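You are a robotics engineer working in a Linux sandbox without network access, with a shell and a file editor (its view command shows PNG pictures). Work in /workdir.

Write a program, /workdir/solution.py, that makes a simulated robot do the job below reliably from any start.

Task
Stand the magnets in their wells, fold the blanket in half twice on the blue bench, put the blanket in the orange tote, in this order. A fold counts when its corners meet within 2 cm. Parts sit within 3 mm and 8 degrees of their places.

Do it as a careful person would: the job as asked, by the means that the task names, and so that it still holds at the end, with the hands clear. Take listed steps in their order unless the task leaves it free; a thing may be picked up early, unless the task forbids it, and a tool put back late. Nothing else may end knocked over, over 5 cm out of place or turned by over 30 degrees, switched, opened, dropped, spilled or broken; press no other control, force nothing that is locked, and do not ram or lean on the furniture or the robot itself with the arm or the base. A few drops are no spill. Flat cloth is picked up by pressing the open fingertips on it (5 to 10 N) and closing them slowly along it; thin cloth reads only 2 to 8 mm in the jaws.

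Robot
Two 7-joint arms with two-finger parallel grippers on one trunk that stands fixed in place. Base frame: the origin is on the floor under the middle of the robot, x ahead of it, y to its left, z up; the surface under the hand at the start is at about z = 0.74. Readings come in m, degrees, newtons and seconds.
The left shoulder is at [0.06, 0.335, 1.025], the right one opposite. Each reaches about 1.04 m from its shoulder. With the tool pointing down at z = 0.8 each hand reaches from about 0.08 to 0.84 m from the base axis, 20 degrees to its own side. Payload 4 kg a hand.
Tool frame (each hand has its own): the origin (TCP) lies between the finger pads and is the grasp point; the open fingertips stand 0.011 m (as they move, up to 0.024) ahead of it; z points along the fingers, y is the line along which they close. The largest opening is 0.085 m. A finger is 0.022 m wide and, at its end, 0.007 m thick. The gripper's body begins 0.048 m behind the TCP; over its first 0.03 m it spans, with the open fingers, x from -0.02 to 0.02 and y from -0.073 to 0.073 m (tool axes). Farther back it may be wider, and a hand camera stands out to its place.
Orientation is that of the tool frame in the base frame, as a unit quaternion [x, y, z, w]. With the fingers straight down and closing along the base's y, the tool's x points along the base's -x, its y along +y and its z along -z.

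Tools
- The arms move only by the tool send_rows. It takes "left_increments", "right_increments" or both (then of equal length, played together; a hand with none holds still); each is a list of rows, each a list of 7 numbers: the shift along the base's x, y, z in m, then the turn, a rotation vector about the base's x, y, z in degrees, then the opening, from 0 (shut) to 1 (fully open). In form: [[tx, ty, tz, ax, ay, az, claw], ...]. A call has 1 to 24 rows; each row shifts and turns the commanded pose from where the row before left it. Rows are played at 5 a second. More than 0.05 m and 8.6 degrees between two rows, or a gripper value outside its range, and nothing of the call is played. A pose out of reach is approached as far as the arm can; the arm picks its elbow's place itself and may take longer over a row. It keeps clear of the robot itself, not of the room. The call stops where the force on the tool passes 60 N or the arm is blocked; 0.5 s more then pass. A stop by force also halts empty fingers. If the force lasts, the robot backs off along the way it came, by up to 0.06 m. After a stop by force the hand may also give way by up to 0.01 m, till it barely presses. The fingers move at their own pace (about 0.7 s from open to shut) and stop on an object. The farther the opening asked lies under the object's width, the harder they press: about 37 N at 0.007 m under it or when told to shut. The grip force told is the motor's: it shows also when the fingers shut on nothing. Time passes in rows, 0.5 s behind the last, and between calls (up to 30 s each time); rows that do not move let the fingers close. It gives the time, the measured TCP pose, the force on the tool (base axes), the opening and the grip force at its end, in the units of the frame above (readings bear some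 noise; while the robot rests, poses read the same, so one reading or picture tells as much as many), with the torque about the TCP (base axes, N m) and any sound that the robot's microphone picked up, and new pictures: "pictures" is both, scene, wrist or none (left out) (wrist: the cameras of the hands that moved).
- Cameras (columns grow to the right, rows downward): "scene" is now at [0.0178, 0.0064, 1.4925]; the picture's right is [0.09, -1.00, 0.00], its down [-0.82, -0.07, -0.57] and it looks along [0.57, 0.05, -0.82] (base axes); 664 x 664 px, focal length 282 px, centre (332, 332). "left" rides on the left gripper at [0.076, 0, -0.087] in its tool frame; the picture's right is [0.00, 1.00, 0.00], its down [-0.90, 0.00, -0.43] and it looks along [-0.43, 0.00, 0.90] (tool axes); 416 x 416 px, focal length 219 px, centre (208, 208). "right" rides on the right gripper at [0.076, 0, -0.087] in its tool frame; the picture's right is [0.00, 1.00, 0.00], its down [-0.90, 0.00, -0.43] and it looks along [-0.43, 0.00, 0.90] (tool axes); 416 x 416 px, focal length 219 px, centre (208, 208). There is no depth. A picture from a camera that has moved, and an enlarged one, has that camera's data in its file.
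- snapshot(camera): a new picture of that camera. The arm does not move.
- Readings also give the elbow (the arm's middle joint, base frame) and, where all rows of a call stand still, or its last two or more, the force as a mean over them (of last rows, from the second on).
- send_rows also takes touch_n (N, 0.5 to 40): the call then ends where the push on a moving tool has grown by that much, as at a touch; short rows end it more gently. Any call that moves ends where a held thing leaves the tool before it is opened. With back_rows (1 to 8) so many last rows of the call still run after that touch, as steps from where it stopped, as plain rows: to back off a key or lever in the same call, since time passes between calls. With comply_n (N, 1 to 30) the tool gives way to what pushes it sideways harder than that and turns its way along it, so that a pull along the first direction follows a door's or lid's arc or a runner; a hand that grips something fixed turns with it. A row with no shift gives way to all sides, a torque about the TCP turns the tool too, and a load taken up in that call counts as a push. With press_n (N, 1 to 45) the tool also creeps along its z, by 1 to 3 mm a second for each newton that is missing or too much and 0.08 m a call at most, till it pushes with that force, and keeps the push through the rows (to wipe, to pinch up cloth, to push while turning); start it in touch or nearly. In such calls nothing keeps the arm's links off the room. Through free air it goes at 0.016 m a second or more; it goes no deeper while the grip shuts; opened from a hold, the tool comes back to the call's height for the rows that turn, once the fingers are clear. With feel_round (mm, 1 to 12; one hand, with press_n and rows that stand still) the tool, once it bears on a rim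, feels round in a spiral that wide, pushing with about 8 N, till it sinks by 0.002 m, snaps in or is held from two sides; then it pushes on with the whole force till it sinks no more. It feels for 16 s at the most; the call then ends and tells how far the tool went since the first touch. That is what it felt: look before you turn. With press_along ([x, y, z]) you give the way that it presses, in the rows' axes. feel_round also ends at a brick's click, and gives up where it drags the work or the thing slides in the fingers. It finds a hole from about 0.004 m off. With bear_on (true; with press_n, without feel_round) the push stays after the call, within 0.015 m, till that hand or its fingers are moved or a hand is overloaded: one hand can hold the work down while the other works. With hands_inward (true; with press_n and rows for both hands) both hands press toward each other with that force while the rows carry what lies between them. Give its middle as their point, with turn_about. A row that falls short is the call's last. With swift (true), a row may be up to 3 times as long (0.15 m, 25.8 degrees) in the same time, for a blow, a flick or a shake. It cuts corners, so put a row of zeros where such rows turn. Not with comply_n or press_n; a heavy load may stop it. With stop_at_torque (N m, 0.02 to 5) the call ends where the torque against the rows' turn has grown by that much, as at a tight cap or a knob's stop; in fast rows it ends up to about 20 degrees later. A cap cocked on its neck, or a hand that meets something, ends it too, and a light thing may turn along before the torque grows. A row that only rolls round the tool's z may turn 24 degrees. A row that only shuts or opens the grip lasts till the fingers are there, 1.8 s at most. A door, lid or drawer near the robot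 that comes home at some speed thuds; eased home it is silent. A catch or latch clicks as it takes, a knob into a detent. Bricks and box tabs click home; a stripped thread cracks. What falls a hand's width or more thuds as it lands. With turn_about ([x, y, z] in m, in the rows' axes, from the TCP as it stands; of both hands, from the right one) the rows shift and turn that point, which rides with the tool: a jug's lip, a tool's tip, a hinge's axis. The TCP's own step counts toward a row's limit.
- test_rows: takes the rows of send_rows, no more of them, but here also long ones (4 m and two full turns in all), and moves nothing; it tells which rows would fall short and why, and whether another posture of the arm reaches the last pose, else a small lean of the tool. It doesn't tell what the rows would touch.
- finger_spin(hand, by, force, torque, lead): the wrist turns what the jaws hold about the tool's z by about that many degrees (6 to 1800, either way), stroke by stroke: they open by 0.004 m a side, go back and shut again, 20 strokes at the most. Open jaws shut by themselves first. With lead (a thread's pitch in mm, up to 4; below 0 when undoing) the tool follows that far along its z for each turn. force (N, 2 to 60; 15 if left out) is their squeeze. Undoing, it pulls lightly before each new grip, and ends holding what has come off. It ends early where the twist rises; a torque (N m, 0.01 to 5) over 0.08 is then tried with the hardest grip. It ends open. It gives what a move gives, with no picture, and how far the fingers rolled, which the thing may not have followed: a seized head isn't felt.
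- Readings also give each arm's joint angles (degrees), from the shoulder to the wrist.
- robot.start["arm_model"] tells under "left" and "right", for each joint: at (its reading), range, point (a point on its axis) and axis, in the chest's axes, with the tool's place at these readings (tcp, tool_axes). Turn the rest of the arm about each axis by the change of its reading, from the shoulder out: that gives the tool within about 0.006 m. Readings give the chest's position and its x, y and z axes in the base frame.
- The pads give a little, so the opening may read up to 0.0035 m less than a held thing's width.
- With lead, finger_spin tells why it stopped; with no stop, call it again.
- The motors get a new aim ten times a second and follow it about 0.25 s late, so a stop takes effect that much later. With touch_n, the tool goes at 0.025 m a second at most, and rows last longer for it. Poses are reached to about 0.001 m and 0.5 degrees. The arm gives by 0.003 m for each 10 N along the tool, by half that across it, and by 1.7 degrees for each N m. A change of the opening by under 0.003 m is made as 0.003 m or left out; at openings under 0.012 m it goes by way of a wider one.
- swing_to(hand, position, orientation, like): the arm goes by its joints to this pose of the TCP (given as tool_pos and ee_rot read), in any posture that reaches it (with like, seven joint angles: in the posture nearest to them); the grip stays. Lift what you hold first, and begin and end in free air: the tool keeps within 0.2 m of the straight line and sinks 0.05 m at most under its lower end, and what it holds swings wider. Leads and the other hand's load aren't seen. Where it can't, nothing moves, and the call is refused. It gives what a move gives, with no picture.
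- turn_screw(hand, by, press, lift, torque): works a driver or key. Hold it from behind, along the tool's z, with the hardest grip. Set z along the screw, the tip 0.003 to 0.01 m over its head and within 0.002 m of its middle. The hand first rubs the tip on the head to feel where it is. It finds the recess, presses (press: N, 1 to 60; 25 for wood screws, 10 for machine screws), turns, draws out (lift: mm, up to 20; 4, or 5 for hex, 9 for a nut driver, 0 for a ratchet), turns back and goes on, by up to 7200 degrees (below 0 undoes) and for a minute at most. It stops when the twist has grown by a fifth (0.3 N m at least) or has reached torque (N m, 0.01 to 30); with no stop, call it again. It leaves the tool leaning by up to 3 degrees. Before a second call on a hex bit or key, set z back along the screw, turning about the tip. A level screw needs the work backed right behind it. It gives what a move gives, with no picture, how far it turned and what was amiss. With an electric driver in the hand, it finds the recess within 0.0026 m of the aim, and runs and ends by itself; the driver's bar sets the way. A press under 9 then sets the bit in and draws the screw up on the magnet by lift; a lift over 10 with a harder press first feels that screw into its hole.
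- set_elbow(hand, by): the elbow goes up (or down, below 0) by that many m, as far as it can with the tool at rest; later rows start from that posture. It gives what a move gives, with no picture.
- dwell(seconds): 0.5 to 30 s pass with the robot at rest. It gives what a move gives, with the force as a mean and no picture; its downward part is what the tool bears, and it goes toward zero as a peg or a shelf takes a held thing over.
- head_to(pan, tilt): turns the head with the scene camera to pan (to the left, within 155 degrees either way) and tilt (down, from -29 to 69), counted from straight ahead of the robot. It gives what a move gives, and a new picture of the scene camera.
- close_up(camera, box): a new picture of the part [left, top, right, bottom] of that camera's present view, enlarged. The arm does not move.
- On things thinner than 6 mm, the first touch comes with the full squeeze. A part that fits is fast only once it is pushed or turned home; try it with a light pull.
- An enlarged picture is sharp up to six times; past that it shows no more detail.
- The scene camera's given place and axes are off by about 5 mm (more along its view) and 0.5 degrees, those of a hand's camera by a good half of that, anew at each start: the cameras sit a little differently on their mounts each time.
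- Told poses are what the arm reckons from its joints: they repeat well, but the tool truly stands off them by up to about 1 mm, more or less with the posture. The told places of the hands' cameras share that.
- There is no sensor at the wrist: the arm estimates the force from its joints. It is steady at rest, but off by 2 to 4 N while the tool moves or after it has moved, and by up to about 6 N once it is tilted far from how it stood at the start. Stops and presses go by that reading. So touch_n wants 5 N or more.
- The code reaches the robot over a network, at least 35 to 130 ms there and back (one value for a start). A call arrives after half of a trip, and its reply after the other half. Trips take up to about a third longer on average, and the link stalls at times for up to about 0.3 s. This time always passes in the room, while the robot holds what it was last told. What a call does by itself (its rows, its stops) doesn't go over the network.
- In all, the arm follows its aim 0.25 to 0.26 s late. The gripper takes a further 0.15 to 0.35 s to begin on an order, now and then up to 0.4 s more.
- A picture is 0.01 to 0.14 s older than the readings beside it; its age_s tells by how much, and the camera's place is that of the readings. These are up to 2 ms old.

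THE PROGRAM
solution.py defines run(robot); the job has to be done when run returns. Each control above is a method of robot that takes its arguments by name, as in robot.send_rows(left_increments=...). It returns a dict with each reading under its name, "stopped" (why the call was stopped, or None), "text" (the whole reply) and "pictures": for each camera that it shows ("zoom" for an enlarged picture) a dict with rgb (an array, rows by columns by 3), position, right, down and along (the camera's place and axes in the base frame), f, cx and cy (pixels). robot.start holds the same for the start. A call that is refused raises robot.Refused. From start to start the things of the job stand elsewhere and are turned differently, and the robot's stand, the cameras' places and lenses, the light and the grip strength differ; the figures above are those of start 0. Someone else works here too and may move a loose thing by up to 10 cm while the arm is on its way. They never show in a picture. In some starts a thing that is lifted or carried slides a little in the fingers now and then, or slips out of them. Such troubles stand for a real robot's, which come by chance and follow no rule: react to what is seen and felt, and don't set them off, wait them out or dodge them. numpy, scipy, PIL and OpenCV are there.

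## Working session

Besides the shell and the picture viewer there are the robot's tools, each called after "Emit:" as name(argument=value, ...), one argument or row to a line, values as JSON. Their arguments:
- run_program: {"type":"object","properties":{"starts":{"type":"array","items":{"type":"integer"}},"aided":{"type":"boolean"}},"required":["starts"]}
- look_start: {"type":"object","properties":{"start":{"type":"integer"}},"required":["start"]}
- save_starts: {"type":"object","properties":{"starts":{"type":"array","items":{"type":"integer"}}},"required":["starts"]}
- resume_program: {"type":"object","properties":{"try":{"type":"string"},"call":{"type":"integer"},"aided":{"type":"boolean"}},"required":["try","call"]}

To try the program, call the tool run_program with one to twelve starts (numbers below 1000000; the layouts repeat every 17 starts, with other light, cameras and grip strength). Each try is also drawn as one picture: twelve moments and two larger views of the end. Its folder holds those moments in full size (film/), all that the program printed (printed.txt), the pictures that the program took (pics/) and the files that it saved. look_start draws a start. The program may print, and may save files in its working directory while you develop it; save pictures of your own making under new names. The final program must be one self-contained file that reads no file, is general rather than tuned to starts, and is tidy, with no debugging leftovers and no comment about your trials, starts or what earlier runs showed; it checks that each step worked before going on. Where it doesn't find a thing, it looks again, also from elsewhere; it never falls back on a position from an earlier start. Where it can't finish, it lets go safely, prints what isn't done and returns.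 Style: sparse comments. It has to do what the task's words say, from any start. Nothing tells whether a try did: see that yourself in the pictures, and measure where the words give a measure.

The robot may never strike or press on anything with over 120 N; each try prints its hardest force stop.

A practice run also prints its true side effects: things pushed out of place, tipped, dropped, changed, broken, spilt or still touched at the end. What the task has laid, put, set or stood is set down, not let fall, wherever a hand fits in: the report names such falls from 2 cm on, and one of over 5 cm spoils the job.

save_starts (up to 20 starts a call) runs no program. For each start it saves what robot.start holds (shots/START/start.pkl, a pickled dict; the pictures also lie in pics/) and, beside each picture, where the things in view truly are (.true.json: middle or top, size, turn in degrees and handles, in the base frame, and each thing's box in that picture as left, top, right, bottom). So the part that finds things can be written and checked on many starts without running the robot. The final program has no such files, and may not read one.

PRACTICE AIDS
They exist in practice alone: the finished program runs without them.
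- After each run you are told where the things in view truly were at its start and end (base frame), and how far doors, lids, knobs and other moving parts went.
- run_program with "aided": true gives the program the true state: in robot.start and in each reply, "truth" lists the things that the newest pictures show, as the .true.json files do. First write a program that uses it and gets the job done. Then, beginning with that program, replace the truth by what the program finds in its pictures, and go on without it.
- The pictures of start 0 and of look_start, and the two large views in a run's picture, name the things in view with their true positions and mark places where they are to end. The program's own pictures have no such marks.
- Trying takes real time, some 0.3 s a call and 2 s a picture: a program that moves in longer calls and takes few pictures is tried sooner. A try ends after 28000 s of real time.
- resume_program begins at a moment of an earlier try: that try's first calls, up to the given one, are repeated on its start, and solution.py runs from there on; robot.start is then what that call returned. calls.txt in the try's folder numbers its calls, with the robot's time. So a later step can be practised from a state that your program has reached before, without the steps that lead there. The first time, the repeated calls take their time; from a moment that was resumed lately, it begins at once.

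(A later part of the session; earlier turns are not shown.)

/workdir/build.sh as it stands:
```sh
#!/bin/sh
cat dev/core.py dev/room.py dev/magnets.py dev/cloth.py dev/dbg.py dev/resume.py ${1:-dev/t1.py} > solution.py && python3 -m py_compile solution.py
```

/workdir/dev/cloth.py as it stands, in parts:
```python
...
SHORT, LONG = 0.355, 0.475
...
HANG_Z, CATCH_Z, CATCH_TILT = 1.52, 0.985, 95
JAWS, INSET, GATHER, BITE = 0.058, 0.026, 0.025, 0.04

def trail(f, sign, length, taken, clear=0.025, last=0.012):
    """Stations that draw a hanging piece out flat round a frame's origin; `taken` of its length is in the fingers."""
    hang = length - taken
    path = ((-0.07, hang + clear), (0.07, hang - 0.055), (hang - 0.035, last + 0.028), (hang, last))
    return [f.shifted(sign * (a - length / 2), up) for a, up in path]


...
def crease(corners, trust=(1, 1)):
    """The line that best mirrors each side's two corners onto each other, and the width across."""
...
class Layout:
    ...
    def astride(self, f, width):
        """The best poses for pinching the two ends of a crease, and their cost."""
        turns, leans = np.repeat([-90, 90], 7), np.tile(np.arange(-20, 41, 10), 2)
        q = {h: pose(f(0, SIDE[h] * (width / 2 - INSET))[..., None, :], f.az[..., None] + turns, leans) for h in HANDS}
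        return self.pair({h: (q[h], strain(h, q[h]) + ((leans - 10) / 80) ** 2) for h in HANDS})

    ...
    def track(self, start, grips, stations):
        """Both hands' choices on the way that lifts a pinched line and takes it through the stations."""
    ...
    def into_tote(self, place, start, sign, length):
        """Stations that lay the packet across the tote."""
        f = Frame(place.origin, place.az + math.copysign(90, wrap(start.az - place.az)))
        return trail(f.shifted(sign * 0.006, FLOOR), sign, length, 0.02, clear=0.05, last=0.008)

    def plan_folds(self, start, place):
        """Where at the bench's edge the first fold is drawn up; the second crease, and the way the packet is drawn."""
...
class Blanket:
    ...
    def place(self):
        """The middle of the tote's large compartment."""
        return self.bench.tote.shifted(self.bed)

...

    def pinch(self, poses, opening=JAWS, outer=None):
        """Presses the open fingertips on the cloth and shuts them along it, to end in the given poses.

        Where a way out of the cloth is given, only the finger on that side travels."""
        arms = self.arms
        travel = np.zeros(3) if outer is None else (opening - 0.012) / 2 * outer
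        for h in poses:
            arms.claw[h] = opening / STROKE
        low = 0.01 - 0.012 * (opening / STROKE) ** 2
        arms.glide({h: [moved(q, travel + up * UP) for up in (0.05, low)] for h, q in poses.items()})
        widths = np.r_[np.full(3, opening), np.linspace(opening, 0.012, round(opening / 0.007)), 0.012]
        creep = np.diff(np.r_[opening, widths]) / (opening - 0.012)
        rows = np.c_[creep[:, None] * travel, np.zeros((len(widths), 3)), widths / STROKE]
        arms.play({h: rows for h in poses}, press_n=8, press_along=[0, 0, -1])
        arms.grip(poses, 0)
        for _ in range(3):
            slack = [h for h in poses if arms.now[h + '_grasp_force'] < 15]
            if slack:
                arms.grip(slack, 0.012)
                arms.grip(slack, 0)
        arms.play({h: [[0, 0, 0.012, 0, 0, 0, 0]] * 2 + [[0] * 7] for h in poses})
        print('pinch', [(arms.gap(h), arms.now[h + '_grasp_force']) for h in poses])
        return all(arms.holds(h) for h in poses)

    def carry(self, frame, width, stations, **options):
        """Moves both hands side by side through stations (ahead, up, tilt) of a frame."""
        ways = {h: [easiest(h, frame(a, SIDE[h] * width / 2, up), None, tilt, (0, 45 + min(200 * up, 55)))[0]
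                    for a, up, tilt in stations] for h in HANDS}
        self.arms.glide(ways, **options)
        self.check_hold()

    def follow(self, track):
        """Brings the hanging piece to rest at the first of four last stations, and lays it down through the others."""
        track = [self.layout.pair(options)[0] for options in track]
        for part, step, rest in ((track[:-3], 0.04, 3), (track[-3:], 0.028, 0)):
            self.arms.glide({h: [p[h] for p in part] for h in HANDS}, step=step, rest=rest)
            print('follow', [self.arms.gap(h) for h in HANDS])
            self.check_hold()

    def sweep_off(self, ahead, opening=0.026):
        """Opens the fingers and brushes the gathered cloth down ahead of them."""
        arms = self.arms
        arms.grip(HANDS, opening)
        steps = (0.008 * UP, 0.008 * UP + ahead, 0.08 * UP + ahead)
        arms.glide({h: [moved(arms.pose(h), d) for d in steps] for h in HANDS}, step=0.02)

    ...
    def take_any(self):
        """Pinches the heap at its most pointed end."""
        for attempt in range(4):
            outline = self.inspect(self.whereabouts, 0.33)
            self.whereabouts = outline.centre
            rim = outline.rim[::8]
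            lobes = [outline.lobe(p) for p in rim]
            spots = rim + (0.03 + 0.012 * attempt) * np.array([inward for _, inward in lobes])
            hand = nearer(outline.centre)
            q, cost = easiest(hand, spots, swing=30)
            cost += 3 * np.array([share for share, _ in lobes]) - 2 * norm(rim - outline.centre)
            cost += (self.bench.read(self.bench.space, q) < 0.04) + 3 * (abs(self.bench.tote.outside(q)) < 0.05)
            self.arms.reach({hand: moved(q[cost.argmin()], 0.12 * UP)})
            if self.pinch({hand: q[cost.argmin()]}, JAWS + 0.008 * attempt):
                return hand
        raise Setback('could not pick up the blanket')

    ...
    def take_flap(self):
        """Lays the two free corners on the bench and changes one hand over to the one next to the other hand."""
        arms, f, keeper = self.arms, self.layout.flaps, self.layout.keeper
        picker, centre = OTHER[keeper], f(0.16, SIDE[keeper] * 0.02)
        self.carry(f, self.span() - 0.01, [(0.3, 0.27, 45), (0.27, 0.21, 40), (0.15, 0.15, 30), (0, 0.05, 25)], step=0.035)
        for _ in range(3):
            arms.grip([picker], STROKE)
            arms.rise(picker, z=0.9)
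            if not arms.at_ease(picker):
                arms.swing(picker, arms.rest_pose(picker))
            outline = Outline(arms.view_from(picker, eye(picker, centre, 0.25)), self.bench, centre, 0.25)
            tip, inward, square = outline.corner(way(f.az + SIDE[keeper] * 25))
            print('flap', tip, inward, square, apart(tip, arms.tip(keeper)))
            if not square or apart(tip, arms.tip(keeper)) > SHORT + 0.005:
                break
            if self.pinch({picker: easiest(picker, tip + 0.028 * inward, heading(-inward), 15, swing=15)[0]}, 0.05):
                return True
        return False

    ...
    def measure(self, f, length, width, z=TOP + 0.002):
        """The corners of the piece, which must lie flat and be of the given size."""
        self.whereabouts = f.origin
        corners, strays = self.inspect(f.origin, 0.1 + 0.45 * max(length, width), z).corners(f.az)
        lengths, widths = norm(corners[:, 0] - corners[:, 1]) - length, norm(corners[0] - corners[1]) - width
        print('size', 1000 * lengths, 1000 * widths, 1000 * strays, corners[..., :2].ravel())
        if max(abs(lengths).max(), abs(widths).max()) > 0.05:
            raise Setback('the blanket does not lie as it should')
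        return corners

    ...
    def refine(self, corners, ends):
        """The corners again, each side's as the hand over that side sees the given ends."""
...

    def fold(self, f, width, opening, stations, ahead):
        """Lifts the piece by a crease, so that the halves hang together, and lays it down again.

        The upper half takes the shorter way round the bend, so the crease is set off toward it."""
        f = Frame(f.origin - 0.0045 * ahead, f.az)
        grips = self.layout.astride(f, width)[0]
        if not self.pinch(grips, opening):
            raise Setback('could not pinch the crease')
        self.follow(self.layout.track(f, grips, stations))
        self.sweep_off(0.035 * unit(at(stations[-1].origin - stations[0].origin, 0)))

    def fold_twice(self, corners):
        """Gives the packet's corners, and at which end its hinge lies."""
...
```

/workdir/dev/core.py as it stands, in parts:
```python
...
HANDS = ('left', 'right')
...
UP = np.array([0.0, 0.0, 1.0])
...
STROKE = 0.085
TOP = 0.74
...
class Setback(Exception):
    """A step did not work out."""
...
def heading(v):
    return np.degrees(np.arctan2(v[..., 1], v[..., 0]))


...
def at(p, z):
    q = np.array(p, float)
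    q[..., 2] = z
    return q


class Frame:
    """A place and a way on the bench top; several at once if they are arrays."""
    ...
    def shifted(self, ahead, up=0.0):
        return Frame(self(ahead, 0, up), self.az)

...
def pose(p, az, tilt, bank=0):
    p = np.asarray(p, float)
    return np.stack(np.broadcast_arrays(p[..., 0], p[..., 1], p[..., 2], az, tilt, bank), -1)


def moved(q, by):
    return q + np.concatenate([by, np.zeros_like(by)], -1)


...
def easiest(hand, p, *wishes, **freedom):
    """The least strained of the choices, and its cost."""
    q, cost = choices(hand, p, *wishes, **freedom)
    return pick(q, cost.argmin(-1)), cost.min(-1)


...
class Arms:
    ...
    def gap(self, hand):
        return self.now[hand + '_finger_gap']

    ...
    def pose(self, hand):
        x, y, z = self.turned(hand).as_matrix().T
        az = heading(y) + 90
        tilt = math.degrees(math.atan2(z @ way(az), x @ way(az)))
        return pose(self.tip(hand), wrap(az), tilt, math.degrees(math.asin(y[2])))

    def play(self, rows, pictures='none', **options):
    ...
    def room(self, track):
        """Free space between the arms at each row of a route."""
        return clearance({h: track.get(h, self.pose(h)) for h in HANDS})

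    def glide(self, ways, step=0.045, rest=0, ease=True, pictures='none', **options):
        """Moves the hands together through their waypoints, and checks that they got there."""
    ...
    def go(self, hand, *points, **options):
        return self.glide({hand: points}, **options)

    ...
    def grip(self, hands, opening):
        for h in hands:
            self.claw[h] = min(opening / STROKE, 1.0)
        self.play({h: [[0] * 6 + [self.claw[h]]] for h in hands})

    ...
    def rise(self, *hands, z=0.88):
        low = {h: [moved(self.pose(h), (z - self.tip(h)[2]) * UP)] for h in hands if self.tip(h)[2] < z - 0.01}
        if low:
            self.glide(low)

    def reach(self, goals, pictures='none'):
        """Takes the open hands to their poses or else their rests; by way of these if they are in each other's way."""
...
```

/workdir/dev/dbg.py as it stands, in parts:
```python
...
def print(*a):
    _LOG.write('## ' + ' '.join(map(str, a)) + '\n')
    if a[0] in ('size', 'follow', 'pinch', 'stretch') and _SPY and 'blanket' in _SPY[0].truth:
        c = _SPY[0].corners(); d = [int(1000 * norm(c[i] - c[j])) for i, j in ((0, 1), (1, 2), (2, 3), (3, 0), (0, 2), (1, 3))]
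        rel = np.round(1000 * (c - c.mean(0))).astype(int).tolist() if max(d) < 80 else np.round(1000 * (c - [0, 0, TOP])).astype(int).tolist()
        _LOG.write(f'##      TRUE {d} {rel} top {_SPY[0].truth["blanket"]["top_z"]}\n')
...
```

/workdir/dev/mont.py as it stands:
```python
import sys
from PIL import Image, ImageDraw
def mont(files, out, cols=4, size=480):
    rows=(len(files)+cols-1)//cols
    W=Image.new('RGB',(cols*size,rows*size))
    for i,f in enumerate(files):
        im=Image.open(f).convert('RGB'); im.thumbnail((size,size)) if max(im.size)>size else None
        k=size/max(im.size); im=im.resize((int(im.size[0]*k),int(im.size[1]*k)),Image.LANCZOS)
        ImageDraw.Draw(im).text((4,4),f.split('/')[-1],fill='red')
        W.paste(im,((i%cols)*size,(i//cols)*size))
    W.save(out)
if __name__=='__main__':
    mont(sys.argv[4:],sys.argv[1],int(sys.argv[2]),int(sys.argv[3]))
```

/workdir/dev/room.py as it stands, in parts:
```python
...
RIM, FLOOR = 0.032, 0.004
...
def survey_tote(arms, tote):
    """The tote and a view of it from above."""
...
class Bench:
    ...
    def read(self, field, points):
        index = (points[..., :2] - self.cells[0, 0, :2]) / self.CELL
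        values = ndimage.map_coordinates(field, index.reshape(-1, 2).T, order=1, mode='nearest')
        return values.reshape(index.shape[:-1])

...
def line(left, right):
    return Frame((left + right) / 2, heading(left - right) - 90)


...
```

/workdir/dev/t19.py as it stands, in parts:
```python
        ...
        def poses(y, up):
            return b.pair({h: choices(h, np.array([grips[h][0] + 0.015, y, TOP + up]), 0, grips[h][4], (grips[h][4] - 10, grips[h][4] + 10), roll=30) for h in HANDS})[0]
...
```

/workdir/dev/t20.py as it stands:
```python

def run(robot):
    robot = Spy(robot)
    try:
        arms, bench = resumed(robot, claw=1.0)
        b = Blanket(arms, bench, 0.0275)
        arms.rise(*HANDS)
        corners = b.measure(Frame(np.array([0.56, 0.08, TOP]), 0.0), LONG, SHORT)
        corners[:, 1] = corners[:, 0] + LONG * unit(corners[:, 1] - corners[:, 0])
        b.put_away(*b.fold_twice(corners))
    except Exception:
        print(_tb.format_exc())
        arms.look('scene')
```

View /workdir/v/m.png

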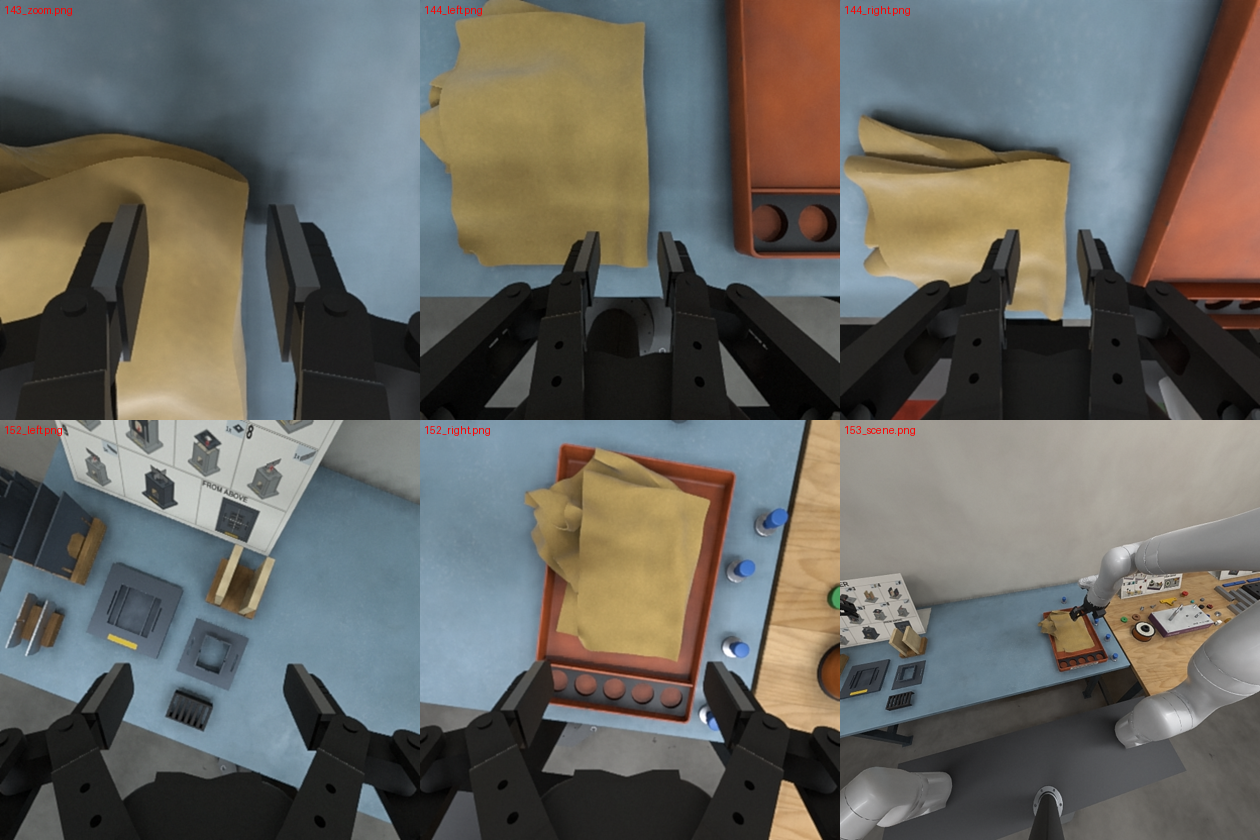

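```bash
cd /workdir && cp dev/cloth.py dev/cloth_v6.py && python3 - <<'EOF'
s=open('dev/cloth.py').read()
def sub(a,b):
    global s
    assert s.count(a)==1,(s.count(a),a)
    s=s.replace(a,b)
sub("JAWS, INSET, GATHER, BITE = 0.058, 0.026, 0.025, 0.04","JAWS, INSET, GATHER = 0.058, 0.026, 0.02\nFOUR_PLIES = (0.0034, 0.007)")
i=s.index("    def pinch(self"); j=s.index("    def carry(self, frame")
s=s[:i]+'''    def gather(self, poses, opening, above=0.04):
        """Presses the open fingertips on the cloth and shuts them along it."""
        arms = self.arms
        for h in poses:
            arms.claw[h] = opening / STROKE
        low = 0.008 - 0.012 * (opening / STROKE) ** 2
        arms.glide({h: [moved(q, (up + 0.00018 * abs(q[4])) * UP) for up in (above, low)] for h, q in poses.items()})
        widths = np.r_[np.full(4, opening), np.linspace(opening, 0.012, round(opening / 0.007))]
        arms.play({h: np.c_[np.zeros((len(widths), 6)), widths / STROKE] for h in poses}, press_n=12, press_along=[0, 0, -1])
        arms.grip(poses, 0)
        print('pinch', [(arms.gap(h), arms.now[h + '_grasp_force']) for h in poses])

    def take_all_plies(self, hand, toward):
        """Gathers a little more, from either side in turn, until the jaws lie tight on four plies."""
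        arms, q = self.arms, self.arms.pose(hand)
        for offset in (0.003, -0.002, 0.003, None):
            if FOUR_PLIES[0] < arms.gap(hand) < FOUR_PLIES[1]:
                return
            if offset is None:
                raise Setback('could not pinch all plies')
            arms.go(hand, moved(arms.pose(hand), 0.005 * UP), ease=False)
            arms.grip([hand], 0.028)
            self.gather({hand: pose(at(q[:3], TOP) + offset * toward, *q[3:])}, 0.028, 0.008)

    def lift(self, *hands):
        """Lifts what was pinched off the bench; tells whether it came along."""
        self.arms.play({h: [[0, 0, 0.012, 0, 0, 0, 0]] * 2 + [[0] * 7] for h in hands})
        return all(self.arms.holds(h) for h in hands)

    def pinch(self, hand, q, opening):
        self.gather({hand: q}, opening)
        return self.lift(hand)

'''+s[j:]
sub("if self.pinch({hand: q[cost.argmin()]}, JAWS + 0.008 * attempt):","if self.pinch(hand, q[cost.argmin()], JAWS + 0.008 * attempt):")
sub("if self.pinch({picker: easiest(picker, tip + 0.028 * inward, heading(-inward), 15, swing=15)[0]}, 0.05):","if self.pinch(picker, easiest(picker, tip + 0.028 * inward, heading(-inward), 15, swing=15)[0], 0.05):")
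sub("sign, length, 0.02, clear=0.05, last=0.008)","sign, length, GATHER, clear=0.05, last=0.008)")
i=s.index("    def fold(self")
s=s[:i]+'''    def take_along(self, stations):
        """Lifts the pinched line, so that the plies hang together, and lays them down through the stations."""
        grips = {h: self.arms.pose(h) for h in HANDS}
        if not self.lift(*HANDS):
            raise Setback('could not pinch the crease')
        self.follow(self.layout.track(line(*(at(grips[h][:3], TOP) for h in HANDS)), grips, stations))

    def fold_once(self, corners):
        """Folds the long way, by the crease; gives the plan for the second fold."""
        f, width = crease(self.refine(corners, [0]))
        stations, second, sign = self.layout.plan_folds(f, self.place())
        self.gather(self.layout.astride(f, width)[0], 0.042)
        self.take_along(stations)
        self.sweep_off(0.03 * stations[0].ahead)
        return self.measure(second, SHORT, LONG / 2), sign

    def fold_again(self, corners, sign):
        """Folds across the first fold and lets go; gives the hand at the open side, and both hands' last holds."""
        arms = self.arms
        opener = HANDS[int((corners[0, 0] - corners[1, 0]) @ self.bench.ahead > 0)]
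        f, width = crease(self.refine(corners, [0, 1]), [1 if h == opener else 0.4 for h in HANDS])
        packet, ahead = f.shifted(sign * 0.04), sign * f.ahead
        self.gather(self.layout.astride(f.shifted(-sign * BEND), width)[0], 0.052)
        self.take_all_plies(opener, -ahead)
        self.take_along(trail(packet, sign, SHORT / 2, GATHER + 0.004, last=0.006))
        holds = {h: arms.pose(h) for h in HANDS}
        arms.grip(HANDS, 0.035)
        arms.rise(*HANDS, z=TOP + 0.08)
        self.measure(packet, SHORT / 2, LONG / 2)
        return opener, holds

    def put_away(self, opener, holds, sign):
        """Takes the packet by the ridge that the fingers left, and lays it in the tote."""
        arms = self.arms
        start = line(*(at(holds[h][:3], TOP) for h in HANDS))
        stations = self.layout.into_tote(self.place(), start, sign, SHORT / 2)
        arms.reach({h: moved(q, 0.07 * UP) for h, q in holds.items()})
        arms.grip(HANDS, 0.04)
        arms.glide({h: [moved(q, -0.002 * UP)] for h, q in holds.items()})
        arms.grip(HANDS, 0)
        print('pinch', [(arms.gap(h), arms.now[h + '_grasp_force']) for h in HANDS])
        self.take_all_plies(opener, sign * start.ahead)
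        self.take_along(stations)
        self.sweep_off(0.02 * sign * stations[0].ahead)
        self.measure(Frame(self.place().origin, stations[0].az), SHORT / 2, LONG / 2, TOP + FLOOR + 0.002)

    def fold_and_store(self, corners):
        corners, sign = self.fold_once(corners)
        self.bench.tote = survey_tote(self.arms, self.bench.tote)[0]
        self.put_away(*self.fold_again(corners, sign), sign)
'''
sub("JAWS, INSET, GATHER = 0.058, 0.026, 0.02","JAWS, INSET, GATHER, BEND = 0.058, 0.026, 0.02, 0.0045")
open('dev/cloth.py','w').write(s)
s=open('dev/t20.py').read()
s=s.replace("b.put_away(*b.fold_twice(corners))","b.fold_and_store(corners)")
open('dev/t20.py','w').write(s)
EOF
python3 - <<'EOF'
import sys, json, numpy as np
exec(open('/workdir/dev/core.py').read()+open('/workdir/dev/room.py').read()+open('/workdir/dev/magnets.py').read()+open('/workdir/dev/cloth.py').read())
EOF
sed -n 1,60p dev/off.py
```

```text
import sys, json, time, pickle, glob
exec(''.join(open(f'/workdir/dev/{f}.py').read() for f in ('core','room','magnets','cloth')))
from PIL import Image
np.set_printoptions(precision=4,suppress=True,linewidth=200,legacy='1.25')
def start(s): return pickle.load(open(f'/workdir/shots/{s}/start.pkl','rb'))
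def truth(s,cam='scene'):
    d=json.load(open(f'/workdir/shots/{s}/pics/000_{cam}.true.json')); return d if isinstance(d,list) else d['things']
def load(png):
    d=json.load(open(png[:-4]+'.json')); d['rgb']=np.array(Image.open(png).convert('RGB')); return d
def balanced(p): return View(p, View(p).white_balance())
def tool_of(p, hand='right'):
    S=start(0); q=S['pictures'][hand]; R0=Rotation.from_quat(S[hand+'_ee_rot']).as_matrix()
    A0=np.array([q['right'],q['down'],q['along']]); A=np.array([p['right'],p['down'],p['along']])
    R=A.T@A0@R0; off=R0.T@(np.array(q['position'])-S[hand+'_tool_pos'])
    return np.array(p['position'])-R@off, Rotation.from_matrix(R)
def calibrated(run, hand='right'):
    fs=sorted(glob.glob(f'{run}/pics/*_{hand}.png'))[1:]
    gain=View(load(fs[0])).white_balance(); sh=[]
    for f in fs:
        p=load(f); x=View(p).mount_error(*tool_of(p,hand),0.0852)
        if x is not None: sh.append(x)
    return fs,gain,np.array(sh)
```

```bash
cd /workdir && ./build.sh dev/t20.py
```

```text
(no output)
```

Emit:
resume_program(
  try="024_start1",
  call=92,
  aided=true,
)

```text
start 1: the program ran to its end; ended at 392 s after 38 calls; force stops 0; side effects: none; picture: runs/053_start1/film.png
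truly, at the start (base frame, m): magnet middle [0.575, -0.422, 0.757], turned 58.0 degrees; magnet middle [0.352, -0.42, 0.757], turned 84.0 degrees; magnet middle [0.464, -0.437, 0.757], turned -59.0 degrees; magnet middle [0.646, -0.451, 0.757], turned -143.0 degrees; magnet middle [0.78, -0.303, 0.757], turned -150.0 degrees; blanket middle [0.621, 0.149, 0.76], its own corners [[0.463, 0.176, 0.741], [0.582, 0.106, 0.741], [0.682, 0.225, 0.746], [0.626, 0.102, 0.741]], 23% lying open; blue bench top [0.625, 0.234, 0.74], turned 90.0 degrees; orange tote top [0.548, -0.265, 0.744], turned -90.0 degrees; spool washer middle [0.56, -0.585, 0.745], turned -90.0 degrees; small wire spool middle [0.45, -0.628, 0.769], turned -90.0 degrees; tote middle [0.52, -0.265, 0.756], turned -90.0 degrees; brake disc middle [0.56, -0.66, 0.745], turned -90.0 degrees; brake spring middle [0.61, -0.725, 0.75], turned -90.0 degrees; wing nut middle [0.61, -0.795, 0.75], turned -90.0 degrees
truly, at the end (base frame, m): magnet middle [0.575, -0.422, 0.757], turned 58.0 degrees; magnet middle [0.352, -0.42, 0.757], turned 84.0 degrees; magnet middle [0.464, -0.437, 0.757], turned -59.0 degrees; magnet middle [0.646, -0.451, 0.757], turned -143.0 degrees; magnet middle [0.78, -0.303, 0.757], turned -150.0 degrees; blanket middle [0.579, -0.255, 0.754], its own corners [[0.424, -0.202, 0.745], [0.456, -0.206, 0.747], [0.626, -0.11, 0.741], [0.573, -0.143, 0.741]], 32% lying open; blue bench top [0.625, 0.234, 0.74], turned 90.0 degrees; orange tote top [0.548, -0.27, 0.744], turned -91.0 degrees; tote middle [0.521, -0.269, 0.756], turned -91.0 degrees; firebrick liner middle [0.64, 0.526, 0.803], turned -90.0 degrees; firebrick liner middle [0.64, 0.474, 0.803], turned -90.0 degrees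; flue top middle [0.5, 0.497, 0.75], turned -90.0 degrees; liner comb middle [0.64, 0.5, 0.752], turned -90.0 degrees; fire grate middle [0.38, 0.5, 0.752], turned 0.0 degrees; burner foot plate middle [0.525, 0.675, 0.746], turned -90.0 degrees; spool washer middle [0.56, -0.585, 0.745], turned -90.0 degrees
```

```bash
cd /workdir; grep '^##' runs/053_start1/log.txt | cut -c1-200 ; cd runs/053_start1/pics; ls *.png | tail -7; python3 ../../../dev/mont.py ../../../v/m.png 3 420 $(ls *.png | tail -6)
```

```text
## shift left None [1.0321 1.     0.9919]
## size [ -7.7319 -10.2407] [-9.1271 -4.7354] [1.5672 1.2994 0.9895 1.7321] [ 0.7897  0.2476  0.3228  0.2313  0.804  -0.0979  0.3397 -0.1185]
##      TRUE [346, 465, 349, 472, 588, 579] [[335, -123, 1], [327, 223, 1], [792, 247, 1], [807, -102, 1]] top 0.753
## shift left [ 0.0013  0.0018 -0.003 ] [1.0321 1.     0.9919]
## shift right [ 0.0007  0.003  -0.0036] [0.9987 1.     0.9871]
## refine 0 [-2.2]
## refine 1 [7.8]
## packing [(8.4, 90.0, 1), (3.8, 90.0, -1), (8.4, -90.0, 1), (9.6, -90.0, -1)]
## pinch [(0.0031, 4.9), (0.0027, 7.7)]
##      TRUE [349, 424, 352, 434, 559, 549] [[357, -123, 1], [350, 226, 1], [774, 250, 1], [791, -102, 1]] top 0.758
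## follow [0.0027, 0.0027]
##      TRUE [341, 15, 352, 11, 348, 345] [[256, -119, 34], [265, 222, 45], [272, 229, 33], [267, -123, 36]] top 1.012
## follow [0.0027, 0.0024]
##      TRUE [347, 12, 355, 3, 352, 350] [[339, -121, 2], [350, 226, 3], [339, 231, 1], [341, -124, 1]] top 0.769
## size [-0.2065 -4.1941] [-3.4563 -2.6856] [0.8742 0.331  2.0392 1.7743] [ 0.3384  0.2332  0.3345 -0.1216  0.5724  0.2286  0.5693 -0.1222]
##      TRUE [347, 12, 355, 3, 352, 350] [[339, -121, 2], [350, 226, 3], [339, 231, 1], [341, -124, 1]] top 0.755
## tote [ 0.5201 -0.2651  0.74  ] -0.14604949951171875 0.3464002311229706 0.2298547476530075 True
## refine 0 [-1.3, -1.0]
## refine 1 [2.8, 0.7]
## pinch [(0.0037, 5.1), (0.0044, 31.1)]
##      TRUE [292, 11, 320, 28, 296, 316] [[339, -91, 1], [346, 201, 3], [335, 205, 1], [355, -115, 1]] top 0.759
## follow [0.0027, 0.0044]
##      TRUE [27, 72, 86, 136, 78, 138] [[347, 162, 13], [362, 174, 33], [424, 153, 1], [447, 70, 1]] top 0.932
## follow [0.0031, 0.0048]
##      TRUE [19, 92, 98, 119, 98, 101] [[346, 109, 1], [360, 96, 3], [437, 147, 8], [450, 50, 1]] top 0.786
## size [47.9868  1.7784] [ 34.6221 -10.8953] [25.6951 11.9638 14.2544 22.8628] [ 0.355   0.161   0.3321 -0.0634  0.6197  0.0979  0.5586 -0.0706]
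##      TRUE [19, 92, 99, 120, 99, 101] [[346, 109, 1], [360, 96, 3], [437, 148, 4], [450, 49, 1]] top 0.778
## pinch [(0.0024, 31.2), (0.0037, 31.1)]
##      TRUE [21, 94, 99, 120, 108, 98] [[333, 88, 1], [354, 82, 3], [429, 139, 8], [444, 41, 1]] top 0.777
## pinch [(0.0037, 10.7)]
##      TRUE [21, 95, 99, 120, 108, 99] [[331, 83, 1], [351, 76, 3], [425, 136, 8], [443, 38, 1]] top 0.777
## follow [0.0027, 0.0031]
##      TRUE [37, 152, 123, 155, 175, 127] [[425, -105, 65], [462, -108, 72], [568, -25, 1], [561, -148, 3]] top 0.971
## follow [0.0027, 0.0037]
##      TRUE [32, 207, 79, 160, 233, 132] [[421, -201, 6], [453, -205, 7], [627, -93, 24], [571, -144, 1]] top 0.787
## size [39.4989 82.1074] [48.4924 13.4005] [10.731   9.2816 19.058   9.3344] [ 0.4264 -0.161   0.4234 -0.3779  0.7067 -0.1045  0.6738 -0.362 ]
##      TRUE [32, 195, 62, 160, 222, 133] [[424, -202, 5], [456, -206, 7], [626, -110, 1], [573, -143, 1]] top 0.786
## Traceback (most recent call last):
137_left.png
137_right.png
148_left.png
148_right.png
164_left.png
164_right.png
165_scene.png
```

View /workdir/v/m.png

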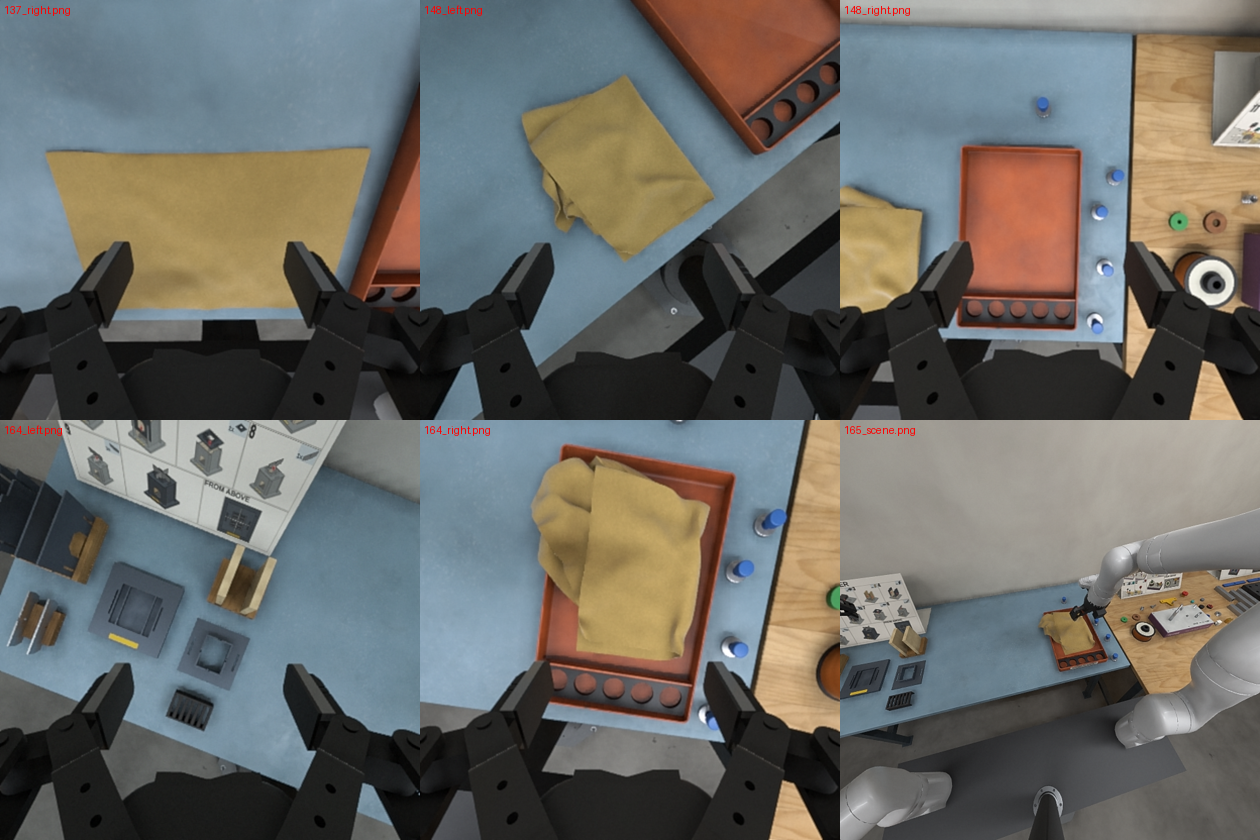

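```bash
cd /workdir && python3 - <<'EOF'
import re,glob,json,numpy as np
for f in sorted(glob.glob('runs/*/log.txt')):
    prev=None; call=None; rows=[]
    L=open(f).read().split('\n')
    ev=[]
    for l in L:
        if l.startswith('['): call=l
        m=re.match(r'\s+c (\[\[.*\]\]) open (\S+)',l)
        if m: ev.append((call,np.array(json.loads(m.group(1))),float(m.group(2))))
    for i in range(1,len(ev)):
        c0,o0=ev[i-1][1:],None
        if 0.46<=ev[i-1][2]<=0.53 and ev[i-1][1][:,2].max()<0.75 and ev[i][2]<ev[i-1][2]-0.015 and 'pinch' in ev[i][0]:
            d=np.round(1000*(ev[i][1]-ev[i-1][1])[:,:2]).astype(int).tolist()
            g=re.findall(r'(\d\.\d+) *\] F\[([^\]]*)\] gap (\S+) g(\S+) q(\[[^\]]*\])',ev[i][0])
            print(f[5:16],d,[(a,b.split(',')[2],c,e) for a,b,c,e,q in g], g[0][4] if g else '')
EOF
grep -n "press_n" dev/cloth_v*.py dev/t1[4-9].py | cut -c1-200
```

```text
023_start1/ [[16, 11], [1, -39], [2, -40], [16, 27]] [('0.744', ' 8.1', '0.0082', '5.0'), ('0.748', ' 8.3', '0.0075', '4.0')] [ 21  56  -8  71  13  43 -18]
027_start1/ [[2, 27], [-7, -37], [-8, -37], [0, 27]] [('0.743', ' 9.0', '0.0082', '7.4'), ('0.748', ' 7.6', '0.0119', '28.9')] [ 18  57 -10  69   4  63 -28]
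028_start1/ [[-8, 38], [-5, -43], [-7, -40], [-7, 34]] [('0.743', ' 8.6', '0.0136', '26.9'), ('0.747', ' 7.8', '0.0048', '8.3')] [ 22  51  -7  83   7  47 -33]
029_start1/ [[0, 27], [9, -22], [8, -18], [0, 26]] [('0.742', ' 7.9', '0.0061', '7.9'), ('0.746', ' 8.1', '0.0136', '28.9')] [ 22  51  -7  82   7  47 -34]
030_start1/ [[2, 28], [9, -21], [10, -20], [0, 28]] [('0.742', ' 8.2', '0.0054', '3.6'), ('0.747', ' 8.2', '0.0129', '30.7')] [ 22  50  -7  84   7  46 -33]
031_start1/ [[2, 37], [4, -41], [2, -40], [1, 37]] [('0.742', ' 8.5', '0.0068', '4.2'), ('0.746', ' 7.6', '0.0071', '3.6')] [ 22  51  -7  83   7  46 -33]
032_start1/ [[-2, 22], [2, -21], [2, -20], [-3, 22]] [('0.742', ' 7.1', '0.0024', '31.0'), ('0.747', ' 7.6', '0.0044', '5.1')] [ 22  51  -7  83   7  46 -33]
033_start1/ [[-1, 21], [2, -20], [2, -19], [-3, 21]] [('0.742', ' 6.8', '0.0054', '4.7'), ('0.747', ' 7.4', '0.0041', '4.6')] [ 22  51  -7  83   7  47 -33]
044_start1/ [[2, 18], [-1, -22], [-2, -22], [1, 18]] [('0.7457', ' 7.3', '0.0051', '6.9'), ('0.7421', ' 8.7', '0.0041', '3.6')] [  84   43   40  135   47   -8 -104]
048_start1/ [[2, 19], [-2, -19], [-2, -19], [2, 20]] [('0.7456', ' 10.7', '0.0109', '1.6'), ('0.7437', ' 8.9', '0.0109', '3.1')] [  61   36    8  129   77   12 -130]
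051_start1/ [[3, 15], [3, -10], [5, -7], [5, 13]] [('0.7474', ' 15.0', '0.0105', '2.6'), ('0.742', ' 14.1', '0.0109', '1.5')] [  62   40   -3  135  109   30 -171]
052_start1/ [[5, 18], [-3, -25], [-3, -26], [6, 20]] [('0.747', ' 14.2', '0.015', '12.8'), ('0.7421', ' 14.7', '0.0112', '3.9')] [  60   40   -5  135  107   32 -168]
dev/cloth_v2.py:244:                   for h in poses}, press_n=8, press_along=[0, 0, -1])
dev/cloth_v2.py:507:        arms.play(rows, press_n=5, press_along=[0, 0, -1])
dev/cloth_v3.py:251:                  press_n=8, press_along=[0, 0, -1])
dev/cloth_v3.py:517:        arms.play(rows, press_n=5, press_along=[0, 0, -1])
dev/cloth_v4.py:230:                  press_n=8, press_along=[0, 0, -1])
dev/cloth_v4.py:496:        arms.play(rows, press_n=5, press_along=[0, 0, -1])
dev/cloth_v5.py:221:                  press_n=8, press_along=[0, 0, -1])
dev/cloth_v5.py:473:        arms.play(rows, press_n=5, press_along=[0, 0, -1])
dev/cloth_v6.py:245:        arms.play({h: rows for h in poses}, press_n=8, press_along=[0, 0, -1])
dev/t14.py:35:            arms.play({h: np.c_[steps, np.zeros_like(steps), share * opening / STROKE] for h in HANDS}, press_n=5, press_along=[0, 0, -1])
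dev/t19.py:25:        arms.play({h: np.c_[np.zeros((len(widths), 6)), widths / STROKE] for h in hands}, press_n=8, press_along=[0, 0, -1])
```

```bash
cd /workdir && grep -E 'gather<fold_again|gather<fold_once' runs/053_start1/log.txt | cut -c1-300; python3 - <<'EOF'
s=open('dev/cloth.py').read()
def sub(a,b):
    global s
    assert s.count(a)==1,(s.count(a),a)
    s=s.replace(a,b)
sub('''        widths = np.r_[np.full(4, opening), np.linspace(opening, 0.012, round(opening / 0.007))]
        arms.play({h: np.c_[np.zeros((len(widths), 6)), widths / STROKE] for h in poses}, press_n=12, press_along=[0, 0, -1])
''','''        for widths in ([opening] * 4, np.linspace(opening, 0.012, round(opening / 0.006))):
            arms.play({h: [[0] * 6 + [w / STROKE] for w in widths] for h in poses}, press_n=8, press_along=[0, 0, -1])
''')
sub("if FOUR_PLIES[0] < arms.gap(hand) < FOUR_PLIES[1]:","if FOUR_PLIES[0] + 0.0005 * (arms.now[hand + '_grasp_force'] < 20) < arms.gap(hand) < FOUR_PLIES[1]:")
sub("[0], 0.052)","[0], 0.05)")
sub("if max(abs(lengths).max(), abs(widths).max()) > 0.05:","if max(abs(lengths).max(), abs(widths).max()) > 0.03:")
open('dev/cloth.py','w').write(s)
EOF
./build.sh dev/t20.py
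```

```text
[3] send_rows gather<fold_once<fold_and_store t=293.2 real=11  | l [0.555  0.2139 0.746 ] F[1.4, -0.3, 2.4] gap 0.0425 g0.1 q[ -4  47 -17  96   4  37  76] | r [ 0.5688 -0.0821  0.7466] F[-0.3, -0.5, 2.1] gap 0.0425 g0.1 q[ 12  51 -15  84   3  42  70]
[4] send_rows gather<fold_once<fold_and_store t=297.1 real=22  | l [0.5573 0.2127 0.7435] F[0.4, -0.3, 13.6] gap 0.0109 g0.8 q[ -4  48 -17  95   5  36  76] | r [ 0.5723 -0.0811  0.7437] F[-1.2, 0.3, 13.6] gap 0.0099 g1.3 q[ 12  52 -15  84   3  42  70]
[5] send_rows grip<gather<fold_once t=302.7 real=44  | l [0.5575 0.2128 0.7434] F[1.0, -0.7, 11.3] gap 0.0031 g4.9 q[ -4  48 -17  96   5  36  76] | r [ 0.573  -0.0817  0.7435] F[1.0, 1.1, 12.0] gap 0.0027 g7.7 q[ 12  52 -14  84   3  42  70]
[14] send_rows gather<fold_again<fold_and_store t=329.3 real=121  | l [0.3622 0.0598 0.7484] F[1.6, -0.9, 0.9] gap 0.0524 g0.2 q[  57   40   -9  134  104   34 -164] | r [0.5456 0.057  0.744 ] F[-0.9, -1.1, 1.2] gap 0.0524 g0.0 q[ 33  59 -11  65  12  58 -46]
[15] send_rows gather<fold_again<fold_and_store t=334.2 real=144  | l [0.3636 0.0599 0.7478] F[1.4, 1.7, 11.6] gap 0.0109 g2.2 q[  56   40   -9  134  104   34 -165] | r [0.547  0.0588 0.7421] F[-2.3, -1.6, 12.4] gap 0.0116 g4.1 q[ 33  59 -11  64  12  57 -46]
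[16] send_rows grip<gather<fold_again t=339.9 real=173  | l [0.3642 0.0592 0.7478] F[2.3, 0.8, 11.0] gap 0.0037 g5.1 q[  56   41   -9  134  104   34 -165] | r [0.5472 0.059  0.742 ] F[-1.6, -1.9, 12.6] gap 0.0044 g31.1 q[ 33  59 -11  65  12  57 -46]
```

Emit:
resume_program(
  try="024_start1",
  call=92,
  aided=true,
)

```text
start 1: the program ran to its end; ended at 415 s after 53 calls; force stops 0; side effects: none; picture: runs/054_start1/film.png
truly, at the start (base frame, m): magnet middle [0.575, -0.422, 0.757], turned 58.0 degrees; magnet middle [0.352, -0.42, 0.757], turned 84.0 degrees; magnet middle [0.464, -0.437, 0.757], turned -59.0 degrees; magnet middle [0.646, -0.451, 0.757], turned -143.0 degrees; magnet middle [0.78, -0.303, 0.757], turned -150.0 degrees; blanket middle [0.621, 0.149, 0.76], its own corners [[0.463, 0.176, 0.741], [0.582, 0.106, 0.741], [0.682, 0.225, 0.746], [0.626, 0.102, 0.741]], 23% lying open; blue bench top [0.625, 0.234, 0.74], turned 90.0 degrees; orange tote top [0.548, -0.265, 0.744], turned -90.0 degrees; spool washer middle [0.56, -0.585, 0.745], turned -90.0 degrees; small wire spool middle [0.45, -0.628, 0.769], turned -90.0 degrees; tote middle [0.52, -0.265, 0.756], turned -90.0 degrees; brake disc middle [0.56, -0.66, 0.745], turned -90.0 degrees; brake spring middle [0.61, -0.725, 0.75], turned -90.0 degrees; wing nut middle [0.61, -0.795, 0.75], turned -90.0 degrees
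truly, at the end (base frame, m): magnet middle [0.575, -0.422, 0.757], turned 58.0 degrees; magnet middle [0.352, -0.42, 0.757], turned 84.0 degrees; magnet middle [0.464, -0.437, 0.757], turned -59.0 degrees; magnet middle [0.646, -0.451, 0.757], turned -143.0 degrees; magnet middle [0.78, -0.303, 0.757], turned -150.0 degrees; blanket middle [0.572, -0.251, 0.754], its own corners [[0.432, -0.185, 0.745], [0.438, -0.194, 0.747], [0.608, -0.109, 0.766], [0.611, -0.116, 0.752]], 29% lying open; blue bench top [0.625, 0.234, 0.74], turned 90.0 degrees; orange tote top [0.548, -0.27, 0.744], turned -91.0 degrees; tote middle [0.52, -0.269, 0.756], turned -91.0 degrees; firebrick liner middle [0.64, 0.526, 0.803], turned -90.0 degrees; firebrick liner middle [0.64, 0.474, 0.803], turned -90.0 degrees; flue top middle [0.5, 0.497, 0.75], turned -90.0 degrees; liner comb middle [0.64, 0.5, 0.752], turned -90.0 degrees; fire grate middle [0.38, 0.5, 0.752], turned 0.0 degrees; burner foot plate middle [0.525, 0.675, 0.746], turned -90.0 degrees; spool washer middle [0.56, -0.585, 0.745], turned -90.0 degrees
```

```bash
cd /workdir; grep '^##' runs/054_start1/log.txt | cut -c1-200 | tail -n +8; grep -E 'gather<' runs/054_start1/log.txt | sed -E 's/q\[[^]]*\]//g' | cut -c1-300; cd runs/054_start1/pics; python3 ../../../dev/mont.py ../../../v/m.png 3 420 $(ls *.png | tail -6)
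```

```text
## packing [(8.4, 90.0, 1), (3.8, 90.0, -1), (8.4, -90.0, 1), (9.6, -90.0, -1)]
## pinch [(0.0027, 7.0), (0.0027, 6.8)]
##      TRUE [349, 425, 352, 434, 560, 549] [[356, -124, 1], [348, 225, 1], [773, 250, 1], [790, -102, 1]] top 0.758
## follow [0.0027, 0.0027]
##      TRUE [343, 16, 352, 10, 349, 346] [[254, -120, 33], [262, 223, 45], [272, 229, 33], [264, -123, 35]] top 1.012
## follow [0.0027, 0.0027]
##      TRUE [347, 11, 354, 3, 351, 350] [[339, -121, 2], [350, 226, 3], [339, 230, 1], [341, -124, 1]] top 0.769
## size [-1.4901 -2.3235] [-3.5912 -1.3871] [0.6597 0.6886 1.8903 1.5654] [ 0.3378  0.2328  0.335  -0.1207  0.5717  0.2301  0.5711 -0.1226]
##      TRUE [347, 11, 354, 4, 351, 350] [[339, -121, 2], [350, 226, 3], [339, 230, 1], [342, -124, 1]] top 0.755
## tote [ 0.5199 -0.2652  0.74  ] -0.23606109619140625 0.3463554382324219 0.22950518131256104 True
## refine 0 [-0.4, -1.4]
## refine 1 [1.0, -0.0]
## pinch [(0.0041, 9.0), (0.0044, 30.7)]
##      TRUE [304, 12, 312, 5, 309, 307] [[337, -97, 2], [350, 207, 3], [339, 212, 1], [341, -100, 1]] top 0.762
## follow [0.0037, 0.0044]
##      TRUE [21, 18, 3, 9, 11, 21] [[-5, -7, 0], [8, 6, 11], [-1, 2, -5], [-3, 0, -6]] top 0.933
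## follow [0.0031, 0.0048]
##      TRUE [18, 13, 2, 20, 21, 14] [[-6, -13, -1], [8, -1, 3], [-1, 8, 0], [-3, 7, -1]] top 0.768
## size [6.4064 3.7159] [-0.2025 -4.2899] [0.8413 0.8269 0.9285 0.8375] [ 0.3467  0.1274  0.3319 -0.0559  0.5833  0.1088  0.5646 -0.0715]
##      TRUE [19, 13, 2, 20, 21, 14] [[-6, -13, -1], [9, -2, 3], [0, 8, 0], [-2, 7, -1]] top 0.759
## pinch [(0.0024, 30.8), (0.0041, 30.5)]
##      TRUE [16, 14, 3, 19, 21, 14] [[-5, -12, -1], [8, -3, 3], [-1, 9, 0], [-3, 7, -1]] top 0.763
## pinch [(0.0024, 30.7)]
##      TRUE [15, 14, 1, 19, 20, 14] [[-4, -12, -1], [8, -3, 3], [-1, 8, 0], [-2, 7, -1]] top 0.763
## pinch [(0.0031, 7.8)]
##      TRUE [13, 15, 1, 19, 20, 15] [[-5, -11, -1], [6, -5, 3], [-1, 9, 0], [-2, 8, -1]] top 0.763
## pinch [(0.0044, 30.4)]
##      TRUE [10, 18, 1, 19, 20, 18] [[-4, -10, -1], [5, -8, 3], [0, 10, 0], [-1, 9, -1]] top 0.761
## follow [0.002, 0.0041]
##      TRUE [27, 140, 4, 137, 137, 140] [[437, -107, 42], [445, -107, 68], [567, -83, 3], [567, -87, 1]] top 0.965
## follow [0.002, 0.0041]
##      TRUE [11, 195, 5, 197, 198, 194] [[429, -185, 5], [436, -194, 7], [605, -99, 35], [606, -102, 30]] top 0.797
## size [34.0533 80.7799] [-6.0245 20.7674] [17.5384  1.8014 19.6897 12.5983] [ 0.435  -0.1499  0.418  -0.3608  0.663  -0.1098  0.6761 -0.3677]
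##      TRUE [11, 191, 15, 191, 192, 189] [[432, -185, 5], [438, -194, 7], [608, -109, 26], [611, -116, 12]] top 0.789
## Traceback (most recent call last):
[3] send_rows gather<fold_once<fold_and_store t=293.3 real=15  | l [0.5554 0.2133 0.7469] F[1.4, 0.3, 2.2] gap 0.0425 g0.1  | r [ 0.57   -0.0825  0.7466] F[0.5, -1.0, 1.8] gap 0.0425 g0.1 
[4] send_rows gather<fold_once<fold_and_store t=294.6 real=20  | l [0.5561 0.2135 0.7417] F[1.2, 0.1, 4.2] gap 0.0425 g0.3  | r [ 0.5703 -0.0825  0.7415] F[-2.0, 0.5, 5.4] gap 0.0425 g0.6 
[5] send_rows gather<fold_once<fold_and_store t=303.4 real=60  | l [0.5568 0.2139 0.7434] F[0.9, -0.2, 7.5] gap 0.0099 g0.2  | r [ 0.572  -0.0821  0.7435] F[-2.1, 0.6, 7.9] gap 0.0112 g0.0 
[6] send_rows grip<gather<fold_once t=308.9 real=96  | l [0.5568 0.2142 0.7431] F[1.2, 0.7, 7.1] gap 0.0027 g7.0  | r [ 0.5725 -0.0823  0.7434] F[-1.7, 1.1, 6.9] gap 0.0027 g6.8 
[15] send_rows gather<fold_again<fold_and_store t=336.1 real=211  | l [0.3626 0.0595 0.7496] F[0.6, -0.9, -0.2] gap 0.0503 g0.0  | r [0.5459 0.0583 0.7449] F[-2.8, 0.2, 1.5] gap 0.0503 g0.0 
[16] send_rows gather<fold_again<fold_and_store t=337.5 real=217  | l [0.3626 0.0591 0.745 ] F[-0.7, 1.1, 10.2] gap 0.0507 g2.1  | r [0.5463 0.0584 0.7388] F[-1.7, 1.1, 6.4] gap 0.0507 g1.0 
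[17] send_rows gather<fold_again<fold_and_store t=342.0 real=245  | l [0.3635 0.0592 0.748 ] F[2.2, 1.5, 8.7] gap 0.0112 g5.7  | r [0.5473 0.0583 0.7422] F[-2.3, -1.9, 9.9] gap 0.0105 g2.6 
[18] send_rows grip<gather<fold_again t=347.6 real=279  | l [0.363  0.0579 0.7478] F[1.6, -0.1, 6.9] gap 0.0041 g9.0  | r [0.5475 0.0583 0.7421] F[-2.9, -2.2, 7.5] gap 0.0044 g30.7 
[31] send_rows gather<take_all_plies<put_away t=372.9 real=429  | l [ 0.362  -0.0539  0.7524] F[1.8, 0.0, -1.0] gap 0.0286 g0.1 
[32] send_rows gather<take_all_plies<put_away t=374.3 real=440  | l [ 0.363  -0.0544  0.7484] F[1.3, 0.2, 9.4] gap 0.0286 g0.9 
[33] send_rows gather<take_all_plies<put_away t=376.4 real=455  | l [ 0.3635 -0.0542  0.7489] F[1.7, 1.4, 7.2] gap 0.0122 g3.3 
[34] send_rows grip<gather<take_all_plies t=378.4 real=465  | l [ 0.3632 -0.056   0.7486] F[1.7, 0.1, 5.7] gap 0.0024 g30.7 
[37] send_rows gather<take_all_plies<put_away t=381.0 real=480  | l [ 0.3628 -0.0493  0.7528] F[0.3, -0.5, -1.8] gap 0.0286 g0.0 
[38] send_rows gather<take_all_plies<put_away t=382.4 real=488  | l [ 0.3634 -0.0499  0.7484] F[0.8, 1.6, 9.7] gap 0.0289 g1.1 
[39] send_rows gather<take_all_plies<put_away t=384.3 real=498  | l [ 0.3637 -0.0491  0.7489] F[1.6, 1.7, 7.4] gap 0.0112 g1.7 
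[40] send_rows grip<gather<take_all_plies t=389.8 real=528  | l [ 0.3633 -0.0505  0.7486] F[2.2, 0.9, 7.1] gap 0.0031 g7.8 
[43] send_rows gather<take_all_plies<put_away t=392.7 real=545  | l [ 0.3622 -0.0536  0.7528] F[1.3, 0.9, -0.9] gap 0.0279 g0.0 
[44] send_rows gather<take_all_plies<put_away t=394.1 real=553  | l [ 0.3632 -0.0544  0.7481] F[1.4, 1.3, 8.8] gap 0.0279 g0.8 
[45] send_rows gather<take_all_plies<put_away t=396.2 real=567  | l [ 0.3634 -0.0544  0.7486] F[1.3, 2.3, 8.1] gap 0.0105 g1.8 
[46] send_rows grip<gather<take_all_plies t=397.8 real=577  | l [ 0.3635 -0.055   0.7484] F[1.8, 2.1, 7.3] gap 0.0044 g30.4 
```

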